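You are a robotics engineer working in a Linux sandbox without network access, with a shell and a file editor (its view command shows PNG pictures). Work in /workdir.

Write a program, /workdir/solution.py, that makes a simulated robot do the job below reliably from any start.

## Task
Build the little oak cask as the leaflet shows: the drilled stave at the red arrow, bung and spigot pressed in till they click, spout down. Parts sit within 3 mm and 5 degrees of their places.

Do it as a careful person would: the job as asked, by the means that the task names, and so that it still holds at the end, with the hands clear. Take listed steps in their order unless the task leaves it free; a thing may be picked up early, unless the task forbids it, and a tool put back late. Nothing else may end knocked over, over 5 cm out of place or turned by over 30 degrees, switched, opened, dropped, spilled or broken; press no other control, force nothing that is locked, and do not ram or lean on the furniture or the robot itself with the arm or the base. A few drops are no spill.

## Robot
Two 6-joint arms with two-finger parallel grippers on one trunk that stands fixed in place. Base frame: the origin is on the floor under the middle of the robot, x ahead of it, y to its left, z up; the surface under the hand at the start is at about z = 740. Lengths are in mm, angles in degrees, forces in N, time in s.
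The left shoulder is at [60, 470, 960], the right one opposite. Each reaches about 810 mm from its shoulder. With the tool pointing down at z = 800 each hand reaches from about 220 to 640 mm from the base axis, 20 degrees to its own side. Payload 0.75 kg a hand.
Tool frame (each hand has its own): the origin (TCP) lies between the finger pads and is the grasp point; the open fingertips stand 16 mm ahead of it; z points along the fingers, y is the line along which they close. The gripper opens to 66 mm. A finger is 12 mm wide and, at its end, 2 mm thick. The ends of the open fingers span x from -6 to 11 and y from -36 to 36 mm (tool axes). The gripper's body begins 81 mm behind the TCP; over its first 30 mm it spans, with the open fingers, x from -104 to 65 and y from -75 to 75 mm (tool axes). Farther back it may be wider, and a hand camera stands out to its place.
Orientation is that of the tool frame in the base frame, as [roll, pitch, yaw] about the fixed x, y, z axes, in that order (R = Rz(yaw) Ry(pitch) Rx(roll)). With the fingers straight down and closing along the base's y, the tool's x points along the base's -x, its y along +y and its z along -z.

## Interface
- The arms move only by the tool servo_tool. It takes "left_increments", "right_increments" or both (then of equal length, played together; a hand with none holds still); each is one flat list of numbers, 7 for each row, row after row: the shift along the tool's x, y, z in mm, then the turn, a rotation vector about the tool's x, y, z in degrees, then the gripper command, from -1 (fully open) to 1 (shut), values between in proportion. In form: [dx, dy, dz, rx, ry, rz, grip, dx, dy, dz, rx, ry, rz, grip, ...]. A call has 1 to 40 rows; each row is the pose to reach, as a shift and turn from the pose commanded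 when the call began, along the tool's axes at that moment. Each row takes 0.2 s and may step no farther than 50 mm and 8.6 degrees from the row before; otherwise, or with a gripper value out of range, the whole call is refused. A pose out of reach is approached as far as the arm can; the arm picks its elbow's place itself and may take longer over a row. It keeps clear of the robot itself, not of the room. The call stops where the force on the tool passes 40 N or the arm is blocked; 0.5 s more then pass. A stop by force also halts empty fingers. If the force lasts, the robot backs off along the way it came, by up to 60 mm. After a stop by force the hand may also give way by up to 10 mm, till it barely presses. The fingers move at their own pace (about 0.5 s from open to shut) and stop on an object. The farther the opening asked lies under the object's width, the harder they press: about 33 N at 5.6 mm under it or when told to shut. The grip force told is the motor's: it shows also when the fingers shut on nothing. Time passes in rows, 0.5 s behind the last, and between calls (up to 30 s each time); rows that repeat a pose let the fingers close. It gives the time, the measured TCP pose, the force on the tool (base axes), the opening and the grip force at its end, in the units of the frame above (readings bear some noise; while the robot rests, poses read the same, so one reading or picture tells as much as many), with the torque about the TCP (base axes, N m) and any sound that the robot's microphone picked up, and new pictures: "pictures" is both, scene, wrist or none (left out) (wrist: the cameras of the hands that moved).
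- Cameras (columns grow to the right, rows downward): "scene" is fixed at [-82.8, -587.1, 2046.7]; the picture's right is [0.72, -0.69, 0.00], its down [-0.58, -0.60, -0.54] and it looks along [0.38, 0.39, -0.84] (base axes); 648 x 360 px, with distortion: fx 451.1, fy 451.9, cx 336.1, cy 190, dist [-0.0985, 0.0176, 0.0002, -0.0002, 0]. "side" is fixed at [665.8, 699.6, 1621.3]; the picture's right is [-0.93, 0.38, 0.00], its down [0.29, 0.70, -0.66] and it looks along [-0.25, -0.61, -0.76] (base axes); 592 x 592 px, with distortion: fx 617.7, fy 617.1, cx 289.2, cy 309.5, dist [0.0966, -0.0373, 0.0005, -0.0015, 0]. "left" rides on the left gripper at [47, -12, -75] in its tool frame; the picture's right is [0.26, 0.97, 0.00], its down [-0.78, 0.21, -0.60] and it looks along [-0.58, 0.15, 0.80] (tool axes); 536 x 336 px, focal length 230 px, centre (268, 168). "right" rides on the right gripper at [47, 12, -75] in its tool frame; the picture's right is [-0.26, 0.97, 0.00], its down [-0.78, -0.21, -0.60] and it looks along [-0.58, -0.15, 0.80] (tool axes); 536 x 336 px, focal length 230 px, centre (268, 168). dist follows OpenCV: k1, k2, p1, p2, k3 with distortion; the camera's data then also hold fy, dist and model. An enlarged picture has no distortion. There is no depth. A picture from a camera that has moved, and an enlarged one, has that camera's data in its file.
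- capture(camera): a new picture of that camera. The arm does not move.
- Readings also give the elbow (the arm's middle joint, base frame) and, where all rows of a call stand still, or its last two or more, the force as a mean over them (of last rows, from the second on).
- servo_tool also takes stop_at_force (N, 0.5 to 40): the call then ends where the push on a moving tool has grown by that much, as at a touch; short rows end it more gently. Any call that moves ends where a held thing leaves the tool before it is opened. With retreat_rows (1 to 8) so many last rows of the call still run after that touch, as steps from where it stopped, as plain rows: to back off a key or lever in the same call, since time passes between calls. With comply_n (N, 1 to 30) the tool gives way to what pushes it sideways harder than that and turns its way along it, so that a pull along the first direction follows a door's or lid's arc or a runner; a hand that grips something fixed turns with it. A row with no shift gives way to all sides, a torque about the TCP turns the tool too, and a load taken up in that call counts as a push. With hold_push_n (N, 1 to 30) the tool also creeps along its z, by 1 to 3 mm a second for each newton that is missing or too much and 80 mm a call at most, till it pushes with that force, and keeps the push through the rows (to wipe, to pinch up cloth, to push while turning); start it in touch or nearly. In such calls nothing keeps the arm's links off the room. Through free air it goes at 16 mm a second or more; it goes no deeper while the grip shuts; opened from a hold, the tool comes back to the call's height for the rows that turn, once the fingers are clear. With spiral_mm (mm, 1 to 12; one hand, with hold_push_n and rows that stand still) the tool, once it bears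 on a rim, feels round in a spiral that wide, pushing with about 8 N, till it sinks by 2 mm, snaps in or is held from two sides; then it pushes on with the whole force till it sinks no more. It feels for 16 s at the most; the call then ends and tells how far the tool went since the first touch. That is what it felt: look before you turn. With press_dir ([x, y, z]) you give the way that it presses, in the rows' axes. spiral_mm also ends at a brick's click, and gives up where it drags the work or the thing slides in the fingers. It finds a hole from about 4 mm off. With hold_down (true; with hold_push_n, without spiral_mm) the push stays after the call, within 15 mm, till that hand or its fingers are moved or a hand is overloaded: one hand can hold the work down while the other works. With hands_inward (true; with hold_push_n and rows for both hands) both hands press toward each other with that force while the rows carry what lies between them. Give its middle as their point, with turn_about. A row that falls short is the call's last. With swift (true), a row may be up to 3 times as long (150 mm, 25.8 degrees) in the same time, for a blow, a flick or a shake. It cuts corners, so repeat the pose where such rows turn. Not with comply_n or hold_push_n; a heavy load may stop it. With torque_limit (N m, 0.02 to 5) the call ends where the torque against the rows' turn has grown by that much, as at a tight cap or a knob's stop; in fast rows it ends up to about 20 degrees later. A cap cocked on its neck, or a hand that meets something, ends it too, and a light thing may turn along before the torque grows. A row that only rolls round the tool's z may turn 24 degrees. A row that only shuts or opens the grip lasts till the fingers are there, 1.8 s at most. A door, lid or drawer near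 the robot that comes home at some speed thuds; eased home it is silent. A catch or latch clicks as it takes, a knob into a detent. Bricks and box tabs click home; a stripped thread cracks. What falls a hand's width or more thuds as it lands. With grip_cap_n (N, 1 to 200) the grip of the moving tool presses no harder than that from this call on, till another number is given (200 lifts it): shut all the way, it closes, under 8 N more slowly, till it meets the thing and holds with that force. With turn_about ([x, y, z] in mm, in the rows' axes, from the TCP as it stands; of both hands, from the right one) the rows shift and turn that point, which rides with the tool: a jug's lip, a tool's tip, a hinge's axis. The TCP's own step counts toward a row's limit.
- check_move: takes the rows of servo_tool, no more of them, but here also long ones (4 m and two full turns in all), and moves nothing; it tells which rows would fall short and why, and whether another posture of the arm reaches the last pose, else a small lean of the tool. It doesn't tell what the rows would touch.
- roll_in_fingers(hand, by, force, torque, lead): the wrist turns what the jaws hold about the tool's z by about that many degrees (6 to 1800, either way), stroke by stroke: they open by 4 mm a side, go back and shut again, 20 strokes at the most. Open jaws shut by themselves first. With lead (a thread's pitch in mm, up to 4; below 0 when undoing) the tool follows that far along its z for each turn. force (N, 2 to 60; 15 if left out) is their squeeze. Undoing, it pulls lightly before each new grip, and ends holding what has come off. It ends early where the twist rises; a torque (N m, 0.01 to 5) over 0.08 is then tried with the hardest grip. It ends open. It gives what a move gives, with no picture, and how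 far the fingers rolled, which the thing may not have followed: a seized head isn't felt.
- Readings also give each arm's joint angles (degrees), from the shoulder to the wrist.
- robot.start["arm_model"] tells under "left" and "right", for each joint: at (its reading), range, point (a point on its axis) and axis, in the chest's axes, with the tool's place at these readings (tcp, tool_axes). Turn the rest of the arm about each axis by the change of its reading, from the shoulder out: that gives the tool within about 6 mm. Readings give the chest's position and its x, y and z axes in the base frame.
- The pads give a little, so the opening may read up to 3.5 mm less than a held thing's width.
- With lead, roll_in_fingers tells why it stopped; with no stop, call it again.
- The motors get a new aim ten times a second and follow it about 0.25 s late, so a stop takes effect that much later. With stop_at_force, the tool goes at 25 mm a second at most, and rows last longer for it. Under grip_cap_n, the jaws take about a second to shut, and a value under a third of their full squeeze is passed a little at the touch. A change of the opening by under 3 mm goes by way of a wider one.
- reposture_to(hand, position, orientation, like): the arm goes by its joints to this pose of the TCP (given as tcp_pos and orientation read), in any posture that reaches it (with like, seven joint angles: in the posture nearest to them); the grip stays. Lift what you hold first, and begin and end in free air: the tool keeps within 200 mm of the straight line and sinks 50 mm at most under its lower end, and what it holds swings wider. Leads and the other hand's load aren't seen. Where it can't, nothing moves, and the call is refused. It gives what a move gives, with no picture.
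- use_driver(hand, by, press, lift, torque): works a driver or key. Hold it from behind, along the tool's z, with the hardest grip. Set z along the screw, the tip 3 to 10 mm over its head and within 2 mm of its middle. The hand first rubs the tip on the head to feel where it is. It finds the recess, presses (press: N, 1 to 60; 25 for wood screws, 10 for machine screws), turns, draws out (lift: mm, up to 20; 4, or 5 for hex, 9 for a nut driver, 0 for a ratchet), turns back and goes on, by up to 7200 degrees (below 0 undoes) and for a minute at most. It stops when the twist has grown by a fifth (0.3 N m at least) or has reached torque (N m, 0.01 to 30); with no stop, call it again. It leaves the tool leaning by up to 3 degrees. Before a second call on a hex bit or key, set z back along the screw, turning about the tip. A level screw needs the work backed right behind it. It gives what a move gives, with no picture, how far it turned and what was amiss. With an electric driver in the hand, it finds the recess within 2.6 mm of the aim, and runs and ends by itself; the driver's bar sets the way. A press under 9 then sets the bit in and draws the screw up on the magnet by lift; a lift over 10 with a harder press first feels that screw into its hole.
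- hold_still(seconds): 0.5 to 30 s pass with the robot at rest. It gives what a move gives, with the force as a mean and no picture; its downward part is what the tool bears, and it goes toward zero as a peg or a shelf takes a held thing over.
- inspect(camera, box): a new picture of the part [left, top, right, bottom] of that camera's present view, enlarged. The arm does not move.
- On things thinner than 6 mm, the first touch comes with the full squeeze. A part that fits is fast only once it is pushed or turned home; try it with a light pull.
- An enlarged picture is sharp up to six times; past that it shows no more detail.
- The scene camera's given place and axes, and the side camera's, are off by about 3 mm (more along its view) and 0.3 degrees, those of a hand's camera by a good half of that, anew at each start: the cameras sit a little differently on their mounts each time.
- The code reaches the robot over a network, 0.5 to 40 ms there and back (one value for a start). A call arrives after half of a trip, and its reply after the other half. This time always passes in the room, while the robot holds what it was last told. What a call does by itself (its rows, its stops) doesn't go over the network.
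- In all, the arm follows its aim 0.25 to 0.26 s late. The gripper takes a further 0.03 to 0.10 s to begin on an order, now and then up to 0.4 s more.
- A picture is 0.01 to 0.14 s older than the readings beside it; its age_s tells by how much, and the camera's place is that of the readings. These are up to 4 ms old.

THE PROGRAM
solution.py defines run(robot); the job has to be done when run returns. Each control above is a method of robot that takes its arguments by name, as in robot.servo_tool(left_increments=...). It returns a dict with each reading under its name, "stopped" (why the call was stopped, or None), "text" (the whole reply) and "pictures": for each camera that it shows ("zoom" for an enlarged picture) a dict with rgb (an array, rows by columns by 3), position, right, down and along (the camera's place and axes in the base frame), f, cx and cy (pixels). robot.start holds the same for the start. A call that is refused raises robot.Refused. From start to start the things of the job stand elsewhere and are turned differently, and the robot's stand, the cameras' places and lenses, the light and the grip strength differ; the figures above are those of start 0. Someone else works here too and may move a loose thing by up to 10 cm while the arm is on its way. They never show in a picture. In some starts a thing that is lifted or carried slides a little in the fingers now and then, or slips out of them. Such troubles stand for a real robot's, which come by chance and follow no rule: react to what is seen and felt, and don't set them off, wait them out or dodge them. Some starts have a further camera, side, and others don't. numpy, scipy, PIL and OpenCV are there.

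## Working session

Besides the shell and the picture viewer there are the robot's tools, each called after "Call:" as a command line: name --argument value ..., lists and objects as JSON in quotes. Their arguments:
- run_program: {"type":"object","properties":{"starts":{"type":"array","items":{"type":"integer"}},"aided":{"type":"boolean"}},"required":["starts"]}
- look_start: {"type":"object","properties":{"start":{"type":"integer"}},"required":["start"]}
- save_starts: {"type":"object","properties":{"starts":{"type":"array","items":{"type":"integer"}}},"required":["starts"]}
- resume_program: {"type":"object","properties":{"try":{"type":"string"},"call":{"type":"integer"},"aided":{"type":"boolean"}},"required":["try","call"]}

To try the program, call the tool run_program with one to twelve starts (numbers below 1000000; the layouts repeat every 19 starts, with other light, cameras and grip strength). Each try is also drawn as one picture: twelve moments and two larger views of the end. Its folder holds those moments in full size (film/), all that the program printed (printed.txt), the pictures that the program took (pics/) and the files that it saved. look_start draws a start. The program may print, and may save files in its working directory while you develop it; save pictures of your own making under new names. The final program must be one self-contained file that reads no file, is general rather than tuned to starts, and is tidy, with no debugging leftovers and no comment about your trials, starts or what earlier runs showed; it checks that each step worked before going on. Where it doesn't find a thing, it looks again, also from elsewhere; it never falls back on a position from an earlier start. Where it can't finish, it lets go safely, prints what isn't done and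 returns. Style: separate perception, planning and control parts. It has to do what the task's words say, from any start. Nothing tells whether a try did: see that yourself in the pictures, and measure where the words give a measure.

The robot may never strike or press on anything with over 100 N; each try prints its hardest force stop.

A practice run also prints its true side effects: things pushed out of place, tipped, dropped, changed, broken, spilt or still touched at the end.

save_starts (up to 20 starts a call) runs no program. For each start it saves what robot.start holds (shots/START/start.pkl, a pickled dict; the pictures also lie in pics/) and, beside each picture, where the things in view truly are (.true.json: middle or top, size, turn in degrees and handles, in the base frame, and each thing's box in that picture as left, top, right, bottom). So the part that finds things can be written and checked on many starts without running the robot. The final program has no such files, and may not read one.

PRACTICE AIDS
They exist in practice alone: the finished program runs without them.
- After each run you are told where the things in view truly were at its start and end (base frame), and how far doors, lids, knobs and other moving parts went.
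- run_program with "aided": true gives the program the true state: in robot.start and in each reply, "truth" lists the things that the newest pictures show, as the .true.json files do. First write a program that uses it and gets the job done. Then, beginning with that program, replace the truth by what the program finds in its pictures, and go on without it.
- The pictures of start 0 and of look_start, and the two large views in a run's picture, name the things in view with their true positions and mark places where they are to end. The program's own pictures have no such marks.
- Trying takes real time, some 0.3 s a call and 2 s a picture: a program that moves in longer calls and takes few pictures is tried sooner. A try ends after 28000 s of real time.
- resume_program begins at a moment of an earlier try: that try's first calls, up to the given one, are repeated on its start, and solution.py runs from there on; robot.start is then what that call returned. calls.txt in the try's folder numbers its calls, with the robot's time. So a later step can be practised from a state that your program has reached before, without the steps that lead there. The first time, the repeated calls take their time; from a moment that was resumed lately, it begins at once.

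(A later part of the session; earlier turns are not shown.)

View /workdir/tmp/m.png

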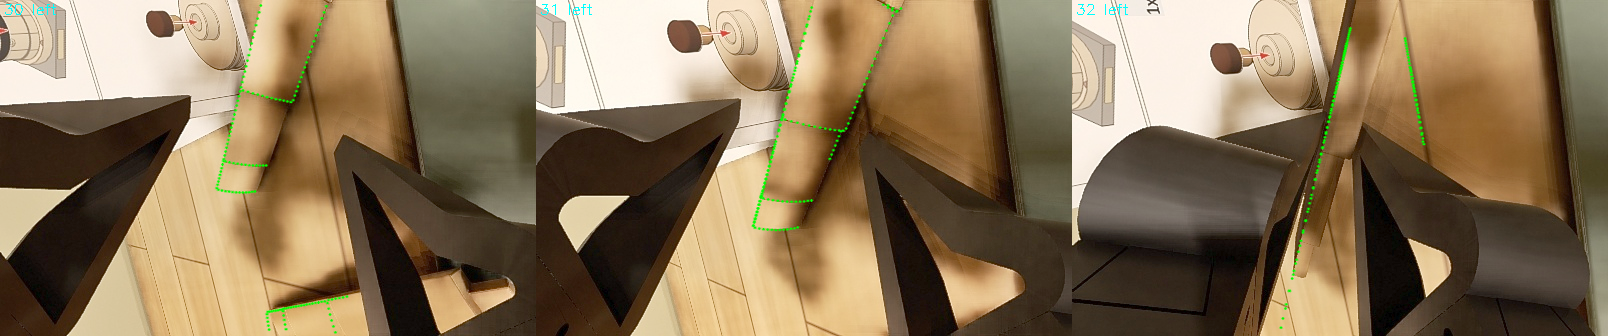

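```bash
cd /workdir && ls src old dev && wc -l src/*.py && cp -r src old/src16 && cat src/j_skills.py
```

```text
dev:
arms.py
base.py
cfg.json
cheat.pkl
ck.py
crop.py
draw.py
fake.py
gt.py
gt0.pkl
gt1.pkl
gt13.pkl
gt14.pkl
gt15.pkl
gt16.pkl
gt2.pkl
gt3.pkl
gt4.pkl
gt6.pkl
gt7.pkl
gt9.pkl
ins.py
kin.py
kin0.py
kitparams.py
last.sh
late.py
lg.sh
lib.py
meas.py
mem.sh
mk.sh
mock.py
mont.py
ortho.py
pecks.py
prof.py
rec.py
shapefit.py
shift.py
shove.py
show.py
sub.py
swung.py
takes.py
tourtest.py
x_drag.py
x_drop.py
x_far.py

old:
src1
src10_pre
src11
src12
src13
src14
src15
src2
src3
src4
src5
src6_pre
src7_pre
src8_pre
src9_pre

src:
a_geom.py
b_arm.py
c_kit.py
d_vision.py
e_world.py
f_find.py
g1_plan.py
g2_grips.py
h_control.py
i_eyes.py
j_skills.py
k_job.py
   301 src/a_geom.py
    75 src/b_arm.py
   138 src/c_kit.py
   222 src/d_vision.py
   217 src/e_world.py
   265 src/f_find.py
   188 src/g1_plan.py
   714 src/g2_grips.py
   265 src/h_control.py
   380 src/i_eyes.py
   387 src/j_skills.py
   260 src/k_job.py
  3412 total


# ======================================================================================
# Control: taking a part up, passing it on, seating it, pressing on it and laying it down.
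# ======================================================================================

AFTER_A_CARRY = doubt([1.2, 0.4, 1.2], [1, 2, 1])
AFTER_A_TOUCH = doubt([0.3, 0.15, 0.3], [0.3, 0.6, 0.3])
SEATING_FORCES, KEEPING_FORCE, SCOOPING_FORCE, DRAGGING_FORCE, MOST_FORCE = (5, 9, 13), 1.0, 1.5, 4.0, 28
MOST_PECKS, MOST_NUDGES = 24, 7


class Hands:
    def __init__(self, eyes):
        self.eyes, self.mover, self.world = eyes, eyes.mover, eyes.world

    def grip_on(self, thing):
        """The grip by which a part is held now."""
        hand = thing.holder
        return Grip(inv(thing.pose) @ self.world.tool(hand), self.world.opening[hand] + 1.5, hand=hand)

    def arm_at(self, hand, tools, opening):
        """The room that an arm needs for these poses of its tool."""
        return [body.grown(ARM_MARGIN / 2) for tool in tools
                for body in arm_bodies(hand, *self.world.reach(hand, self.world.posture(hand, tool)), opening)]

    def _close_on(self, thing, grip):
        """Come to a grip from a stand-off, looking on the way, and shut the fingers."""
        hand, world, mover = grip.hand, self.world, self.mover

        def tool_at(distance):
            tool = thing.pose @ grip.pose
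            return pose(distance * (-tool[:3, 2] if grip.way_out is None else grip.way_out)) @ tool

        if not thing.holder:
            mover.make_room(hand, tool_at(STAND_OFF), tool_at(0))
        mover.go_to(hand, tool_at(STAND_OFF), FULL_OPENING)
        planned = tool_at(0)
        world.loosen(thing, doubt(1.5, 1.5))
        if thing.holder and not self.eyes.glance(hand, thing, AS_EXPECTED):
            raise Lost(thing)
        if not thing.holder and thing not in self.eyes.look(hand, [thing], sure=AS_EXPECTED)[1]:
            raise Setback(f"the {thing.name} isn't to be seen")
        if lie_apart(planned, tool_at(0), *((15, 12) if thing.holder else (5, 6))):
            raise Setback(f"the {thing.name} has shifted")
        mover.slide(hand, tool_at(22), opening=grip.opening)
        self.eyes.look(hand, [thing])
        if gap(tool_at(22), world.tool(hand))[0] > 2.5:
            mover.land(hand, tool_at(40), tool_at(22))
        mover.slide(hand, tool_at(0), pace=8, in_touch=True)
        if hand_clearance(tool_at(0)[None], grip.opening, mover.planner.room([thing])[:1])[0] < 1 + 2 * (grip.family < 0):
            self._scoop(grip, tool_at(0))
        if not self._shut(grip):
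            self._let_go_of(grip, tool_at(STAND_OFF))
            raise Lost(thing, "wasn't gripped as planned")

    def _scoop(self, grip, tool):
        """Narrow the fingers with their tips on the floor, so that they get as far under the part as they can."""
        self.mover.lean(grip.hand, tool, apply(tool, TIP * Z), -SCOOPING_FORCE * Z)
        for opening in np.arange(grip.width + 3, grip.opening - 3, 5)[::-1]:
            self.mover.grip(grip.hand, opening)

    def _shut(self, grip):
        """Returns whether the fingers hold as planned; if they pull the part from the other hand, any hold will do."""
        try:
            width = self.mover.grip(grip.hand, SHUT)
        except Lost:
            return self.mover.grip(grip.hand, SHUT) > EMPTY
        return min(grip.width - 5, 5) < width < max(grip.width + 5, 42 * (grip.family < 0))

    def _let_go_of(self, grip, stand_off):
        self.mover.ease(grip.hand)
        self.mover.grip(grip.hand, max(grip.opening, self.world.opening[grip.hand] + 6))
        self.mover.back_off(grip.hand, (stand_off - self.world.tool(grip.hand))[:3, 3])

    def take(self, thing, grip):
        hand, world = grip.hand, self.world
        self._close_on(thing, grip)
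        start = world.tool(hand)
        askew = np.abs(grip.pose[:3, 1]).max() < 0.999 and grip.family < 0
        world.put(thing, thing.pose, IN_A_NEW_GRIP + askew * doubt(2, 8), hand)
        self.mover.back_off(hand, 30 * Z)
        if (world.tool(hand) - start)[2, 3] < 20 and self.mover.force(hand) < 14:
            self.mover.back_off(hand, 32 * Z)
        if (world.tool(hand) - start)[2, 3] < 16:
            self.mover.slide(hand, start, pace=6, in_touch=True)
            world.put(thing, thing.pose, doubt(3, 3))
            self._let_go_of(grip, pose(STAND_OFF * grip.way_out) @ start)
            raise Lost(thing, "doesn't come up")
        if not self.eyes.find_in_hand(thing):
            raise Lost(thing)

    def pass_on(self, thing, taker, meeting):
        """Give a part from the hand that holds it to the other."""
        giver, world, mover = thing.holder, self.world, self.mover
        tool = meeting @ inv(thing.pose) @ world.tool(giver)
        mover.make_room(giver, tool)
        mover.go_to(giver, tool)
        world.loosen(thing, AFTER_A_CARRY)
        if not self.eyes.glance(giver, thing, AS_EXPECTED) and not self.eyes.find_in_hand(thing):
            raise Lost(thing)
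        if lie_apart(meeting @ taker.pose, thing.pose @ taker.pose, 25, 14):
            raise Setback(f"the {thing.name} has slid in the fingers")
        self._close_on(thing, replace(taker, opening=min(taker.width + 18, FULL_OPENING)))
        world.put(thing, thing.pose, IN_A_NEW_GRIP, taker.hand)
        if world.opening[giver] > EMPTY:
            mover.grip(giver, world.opening[giver] + 16)
        mover.back_off(giver, -STAND_OFF * world.tool(giver)[:3, 2])
        if thing in self.eyes.look(giver, [thing], sure=CLEARLY)[1]:
            self.eyes.look(taker.hand, [thing])
        elif not self.eyes.find_in_hand(thing):
            raise Lost(thing)

    def lay_down(self, thing, tool):
        """Lower a held part till the tool has this pose, and let it go."""
        hand, world, mover = thing.holder, self.world, self.mover
        mover.make_room(hand, tool)
        mover.go_to(hand, pose(50 * Z) @ tool)
        mover.slide(hand, tool, pace=6, in_touch=True)
        mover.grip(hand, world.opening[hand] + 14)
        world.put(thing, thing.pose, doubt(4, 6))
        mover.back_off(hand, STAND_OFF * unit(Z / 2 - tool[:3, 2]))

    def slide_to_middle(self, hand, seat):
        """Centre a part that has play in its seat, and that the hand has hold of, by sight."""
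        thing, world, offset = seat.thing, self.world, 0 * X
        for attempt in range(MOST_NUDGES):
            world.put(thing, pose(offset / 2) @ thing.pose, doubt([2, 2, 0.3], 0.2))
            looks = [self.eyes.look_closely(camera, [thing], spots_on(thing), sure=CLEARLY)
                     for camera in (OTHER[hand], *self.eyes.fixed)]
            offset = (seat.at(0) - thing.pose)[:3, 3] * [1, 1, 0]
            if not any(thing in found for _, found in looks) or norm(offset) < 0.8 + 0.12 * attempt:
                return
            self.mover.lean(hand, pose(offset) @ world.tool(hand), thing.centre, KEEPING_FORCE * seat.inward)

    def centre(self, seat, grip):
        """Take hold of a part in its seat, centre it and let it go again."""
        thing, tool = seat.thing, seat.thing.pose @ grip.pose
        avoid = self.arm_at(grip.hand, (tool, pose(STAND_OFF * grip.way_out) @ tool), FULL_OPENING)
        first_finds(self.eyes.studies(thing, OTHER[grip.hand], spots_on(thing), avoid=avoid), 1)
        self._close_on(thing, grip)
        try:
            self.slide_to_middle(grip.hand, seat)
        finally:
            self._let_go_of(grip, pose(STAND_OFF * grip.way_out) @ self.world.tool(grip.hand))

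    def _come_to_touch(self, thing, touch, short):
        """Bring shut fingertips so far short of a touch, looking on the way. Returns the tool's pose at the touch."""
        hand, mover, way = touch.hand, self.mover, thing.pose[:3, :3] @ touch.way

        def tool_at(distance, back=0.0):
            return pose(-distance * way) @ thing.pose @ touch.pose @ pose(-back * Z)

        mover.make_room(hand, tool_at(14, STAND_OFF), tool_at(0))
        mover.go_to(hand, tool_at(14, STAND_OFF), FULL_OPENING)
        self.eyes.look(hand, [thing])
        mover.grip(hand, SHUT)
        mover.slide(hand, tool_at(14))
        self.eyes.look(hand)
        mover.land(hand, tool_at(14), tool_at(short))
        return tool_at(0)

    def press(self, thing, touch, forces):
        """Press on a part harder and harder, unless the work gives way. Returns whether it has clicked."""
        hand, world, mover = touch.hand, self.world, self.mover
        tool, clicks = self._come_to_touch(thing, touch, 3), mover.clicks
        point, (way, shift) = apply(thing.pose, touch.point), [touch.way, touch.shift] @ thing.pose[:3, :3].T
        mover.lean(hand, tool, point, forces[0] * way)
        for force in forces:
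            has_given_way = (world.tool(hand) - pose(shift) @ tool)[:3, 3] @ way > 8
            if (mover.clicks > clicks or has_given_way or mover.force(hand) > MOST_FORCE
                    or not mover.lean(hand, pose(shift) @ tool, point, force * way)):
                break
        mover.ease(hand)
        mover.back_off(hand, -14 * way)
        mover.back_off(hand, -STAND_OFF * world.tool(hand)[:3, 2])
        world.put(thing, pose(0.7 * shift) @ thing.pose, doubt(2, 2))
        return mover.clicks > clicks

    def shove(self, thing, touch):
        """Set the fingertips down beside a lying part and push it along, as far as it goes lightly."""
        hand, world, mover = touch.hand, self.world, self.mover
        tool, shift = self._come_to_touch(thing, touch, 0), thing.pose[:3, :3] @ touch.shift
        try:
            for goal in pose(np.outer([0.35, 0.7, 1], shift)) @ tool:
                mover.slide(hand, goal, pace=5, in_touch=True)
                if gap(goal, world.tool(hand))[0] > 9:
                    break
        finally:
            gone = (world.tool(hand) - tool)[:3, 3] * [1, 1, 0]
            likely = shoved(world, thing, apply(thing.pose, touch.point)[None], gone[None])[0]
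            world.put(thing, likely, doubt([8, 8, 3], [4, 4, 9]))
            mover.back_off(hand, 0.6 * STAND_OFF * unit(Z - 0.5 * tool[:3, 2]) - 5 * unit(shift))

    def drag(self, thing, touch):
        """Press the fingertips lightly on top of a lying part and draw it along."""
        hand, world, mover = touch.hand, self.world, self.mover
        tool, shift = self._come_to_touch(thing, touch, 4), thing.pose[:3, :3] @ touch.shift
        point = apply(thing.pose, touch.point)
        mover.lean(hand, tool, point, -DRAGGING_FORCE * Z)
        start = world.tool(hand)
        for goal in pose(np.outer([0.35, 0.7, 1], shift)) @ tool:
            has_run = mover.lean(hand, goal, point, DRAGGING_FORCE * (0.4 * unit(shift) - Z))
            if not has_run or gap(goal, world.tool(hand))[0] > 9:
                break
        gone = (world.tool(hand) - start)[:3, 3] * [1, 1, 0]
        world.put(thing, pose(0.9 * gone) @ thing.pose, doubt([8, 8, 2], [4, 4, 7]))
        mover.back_off(hand, 0.6 * STAND_OFF * unit(Z - 0.5 * tool[:3, 2]))


class Insertion:
    """Brings a held part into its seat: by sight up to the mouth, and from there by touch."""

    def __init__(self, hands, thing, seat, placing):
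        self.hands, self.eyes, self.mover, self.world = hands, hands.eyes, hands.mover, hands.world
        self.thing, self.seat, self.placing, self.hand = thing, seat, placing, thing.holder
        self.hosts = [seat.host] if seat.on else []
        self.studies, self.clicks_before = iter(()), self.mover.clicks

    def run(self, has_failed_before):
        """Returns whether the part went in and has been let go."""
        seat = self.seat
        views = self.line_up()
        if (has_failed_before or seat.clicking) and self.eyes.check_ends(self.thing, views):
            raise Setback(f"the {self.thing.name} is the other way round")
        if self.enter():
            if seat.has_play or (self.press_home() if seat.clicking else self.ease_home()):
                self.let_go()
                return True
            self.mover.ease(self.hand)
            self.mover.back_off(self.hand, -(seat.engage + 6 - self.height()) * seat.inward)
        self.mover.slide(self.hand, self.tool_at(seat.engage + 20, 1))
        return False

    @property
    def has_clicked(self):
        return bool(self.seat.clicking) and self.mover.clicks > self.clicks_before

    def tool_at(self, height, aside=0.0):
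        return self.seat.at(height, aside) @ self.placing.spin @ inv(self.thing.pose) @ self.world.tool(self.hand)

    @property
    def tip(self):
        return apply(self.thing.pose, self.seat.tip)

    @property
    def spots(self):
        return np.vstack([spots_on(self.thing, self.tip), spots_on(self.thing, most=6)])

    @property
    def tip_doubt(self):
        return self.world.doubt_between(self.thing, self.seat.tip, self.seat.host)

    def second_looks(self, avoid):
        """Studies of the part where it is when the first of them is asked for."""
        yield from self.eyes.studies(self.thing, OTHER[self.hand], self.spots, self.hosts, avoid, may_have_moved=False)

    def watch(self):
        """Measure the part; if no camera finds it, allow that it has slid; if doubt is left, look from elsewhere."""
        thing, seat = self.thing, self.seat
        seen = self.eyes.watch(thing, seat, self.spots, self.hosts)
        if not seen:
            self.world.loosen(thing, AFTER_A_CARRY)
            seen = self.eyes.watch(thing, seat, self.spots, self.hosts)
        is_sure = seen and self.tip_doubt < 1.2 + 0.8 * seat.has_play
        return is_sure or bool(first_finds(self.studies, 1)) or seen

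    def height(self):
        """How far the part is short of its seat; a wide part, at its hindmost side."""
        short, _, slant = self.seat.miss(self.thing.pose)
        return short + self.seat.has_play * 50 * np.sin(np.radians(slant))

    def watch_after_touch(self):
        """Returns whether the part's place is known again."""
        self.world.jog(self.hand)
        self.world.loosen(self.thing, AFTER_A_TOUCH)
        return self.watch() and self.tip_doubt < 3

    def line_up(self):
        """Hold the part before its seat, and measure it there with the other hand's camera. Returns the views."""
        thing, seat, hand, world = self.thing, self.seat, self.hand, self.world
        start, end = self.tool_at(seat.engage + 20, 1), self.tool_at(self.placing.short)
        later = (self.tool_at(seat.engage + 13), end, pose(STAND_OFF * self.placing.way_out) @ end)
        self.mover.make_room(hand, start, *later)
        self.mover.go_to(hand, start)
        world.loosen(thing, AFTER_A_CARRY)
        avoid = self.hands.arm_at(hand, later, self.placing.opening)
        at_mouth = apply(seat.at(seat.engage + 4) @ self.placing.spin @ inv(thing.pose), spots_on(thing, self.tip, 25, 8))
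        views = first_finds(self.eyes.studies(thing, OTHER[hand], np.vstack([self.spots, at_mouth]), self.hosts, avoid), 2)
        self.studies = self.second_looks(avoid)
        if not views and not self.watch():
            raise Lost(thing)
        if lie_apart(start, self.tool_at(seat.engage + 20, 1), 9, 6):
            raise Setback(f"the {thing.name} has slid in the fingers")
        return views

    def stray(self, attempt):
        """Where to aim beside the hole: against the way that a blocked tip skids, and more at random each time."""
        inward = self.seat.inward
        skid = self.mover.give(self.hand, self.tip, -inward) @ self.mover.slopes(self.hand, self.tip)
        skid = (skid - inward * (skid @ inward)) / abs(skid @ inward)
        dither = np.cross(inward, self.eyes.planner.random.normal(size=3)) * min(0.12 * attempt, 1.1)
        return 0 * X if self.seat.has_play and attempt < 6 else dither - skid / max(norm(skid), 0.7)

    def hover(self, stray):
        """Come to rest just before the mouth, near enough to its line."""
        engage = self.seat.engage
        for _ in range(4):
            self.mover.land(self.hand, self.tool_at(engage + 13, 0.15), pose(stray) @ self.tool_at(engage + 3.5))
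            if not self.watch():
                self.mover.slide(self.hand, self.tool_at(engage + 20, 1))
                raise Lost(self.thing)
            if self.seat.miss(pose(-stray) @ self.thing.pose)[1] < 2:
                return

    def enter(self):
        """Peck at the hole till the part is in; one that has play must be centred as well. Returns whether it is."""
        seat, hand, mover = self.seat, self.hand, self.mover
        bottom = self.placing.short or -1.5
        depth = bottom if seat.has_play else max(seat.engage - 6, bottom)
        inside, blocked = seat.engage - min(3, (seat.engage - depth) / 3), 0
        for attempt in range(MOST_PECKS):
            stray = self.stray(attempt)
            self.hover(stray)
            mover.slide(hand, pose(stray) @ self.tool_at(depth), pace=3, in_touch=True)
            reached = seat.miss(self.thing.pose)[0]
            if reached < seat.engage - 1:
                if not seat.has_play:
                    mover.lean(hand, self.tool_at(depth), self.tip, 3 * seat.inward)
                is_in = self.has_clicked or (self.watch_after_touch() and self.height() < inside)
                if is_in and (not seat.has_play or seat.miss(self.thing.pose)[1] < 1.3 + attempt / 5):
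                    return True
            mover.slide(hand, self.tool_at(seat.engage + 6), pace=6, in_touch=True)
            self.world.loosen(self.thing, AFTER_A_TOUCH)
            blocked += reached > seat.engage + 2
            if blocked > 4:
                break
            if attempt % 4 == 3:
                next(self.studies, None)
        return False

    def is_in_line(self):
        """Whether the tip is where the hole would keep it."""
        short, aside, _ = self.seat.miss(self.thing.pose)
        return -4 < short < self.seat.engage - 2 and aside < 4

    def lean(self, force):
        """Push the part toward the place where it is let go. Returns whether more force may be tried."""
        has_run = self.mover.lean(self.hand, self.tool_at(self.placing.short), self.tip, force * self.seat.inward)
        if not self.has_clicked:
            self.watch_after_touch()
        return has_run and (self.has_clicked or self.is_in_line()) and self.mover.force(self.hand) < MOST_FORCE

    def ease_home(self):
        """Lean on a loose part only while it sinks. Returns whether it would drop home if it were let go."""
        for force in (0, *SEATING_FORCES[:2])[not self.placing.short:]:
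            before = self.height()
            if before < self.placing.short + 1.5 or not self.lean(force) or (force and self.height() > before - 0.7):
                break
        return self.height() < 4 or self.is_in_line()

    def press_home(self):
        """Lean harder and harder till the part clicks, and once more. Returns whether it would stay if let go."""
        for force in self.seat.clicking:
            is_last = self.has_clicked
            if not self.lean(force) or is_last:
                break
        return self.has_clicked or (self.is_in_line() and self.height() < self.seat.engage / 2)

    def let_go(self):
        """Open the hand and draw it back.

        A part that has clicked is pressed a little till it is free; if it is fast in another part,
        which the pressing has dragged aside, that one is centred again first.
        """
        hand, seat, world, mover = self.hand, self.seat, self.world, self.mover
        if self.has_clicked:
            mover.lean(hand, world.tool(hand), self.tip, KEEPING_FORCE * seat.inward)
            if seat.on:
                self.hands.slide_to_middle(hand, seat.on)
        elif not seat.has_play:
            mover.ease(hand)
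        mover.grip(hand, self.placing.opening)
        world.put(self.thing, seat.at(0) @ self.placing.spin, doubt(2, 2))
        seat.thing = self.thing
        mover.back_off(hand, STAND_OFF * self.placing.way_out)
        seat.has_clicked = self.has_clicked
```

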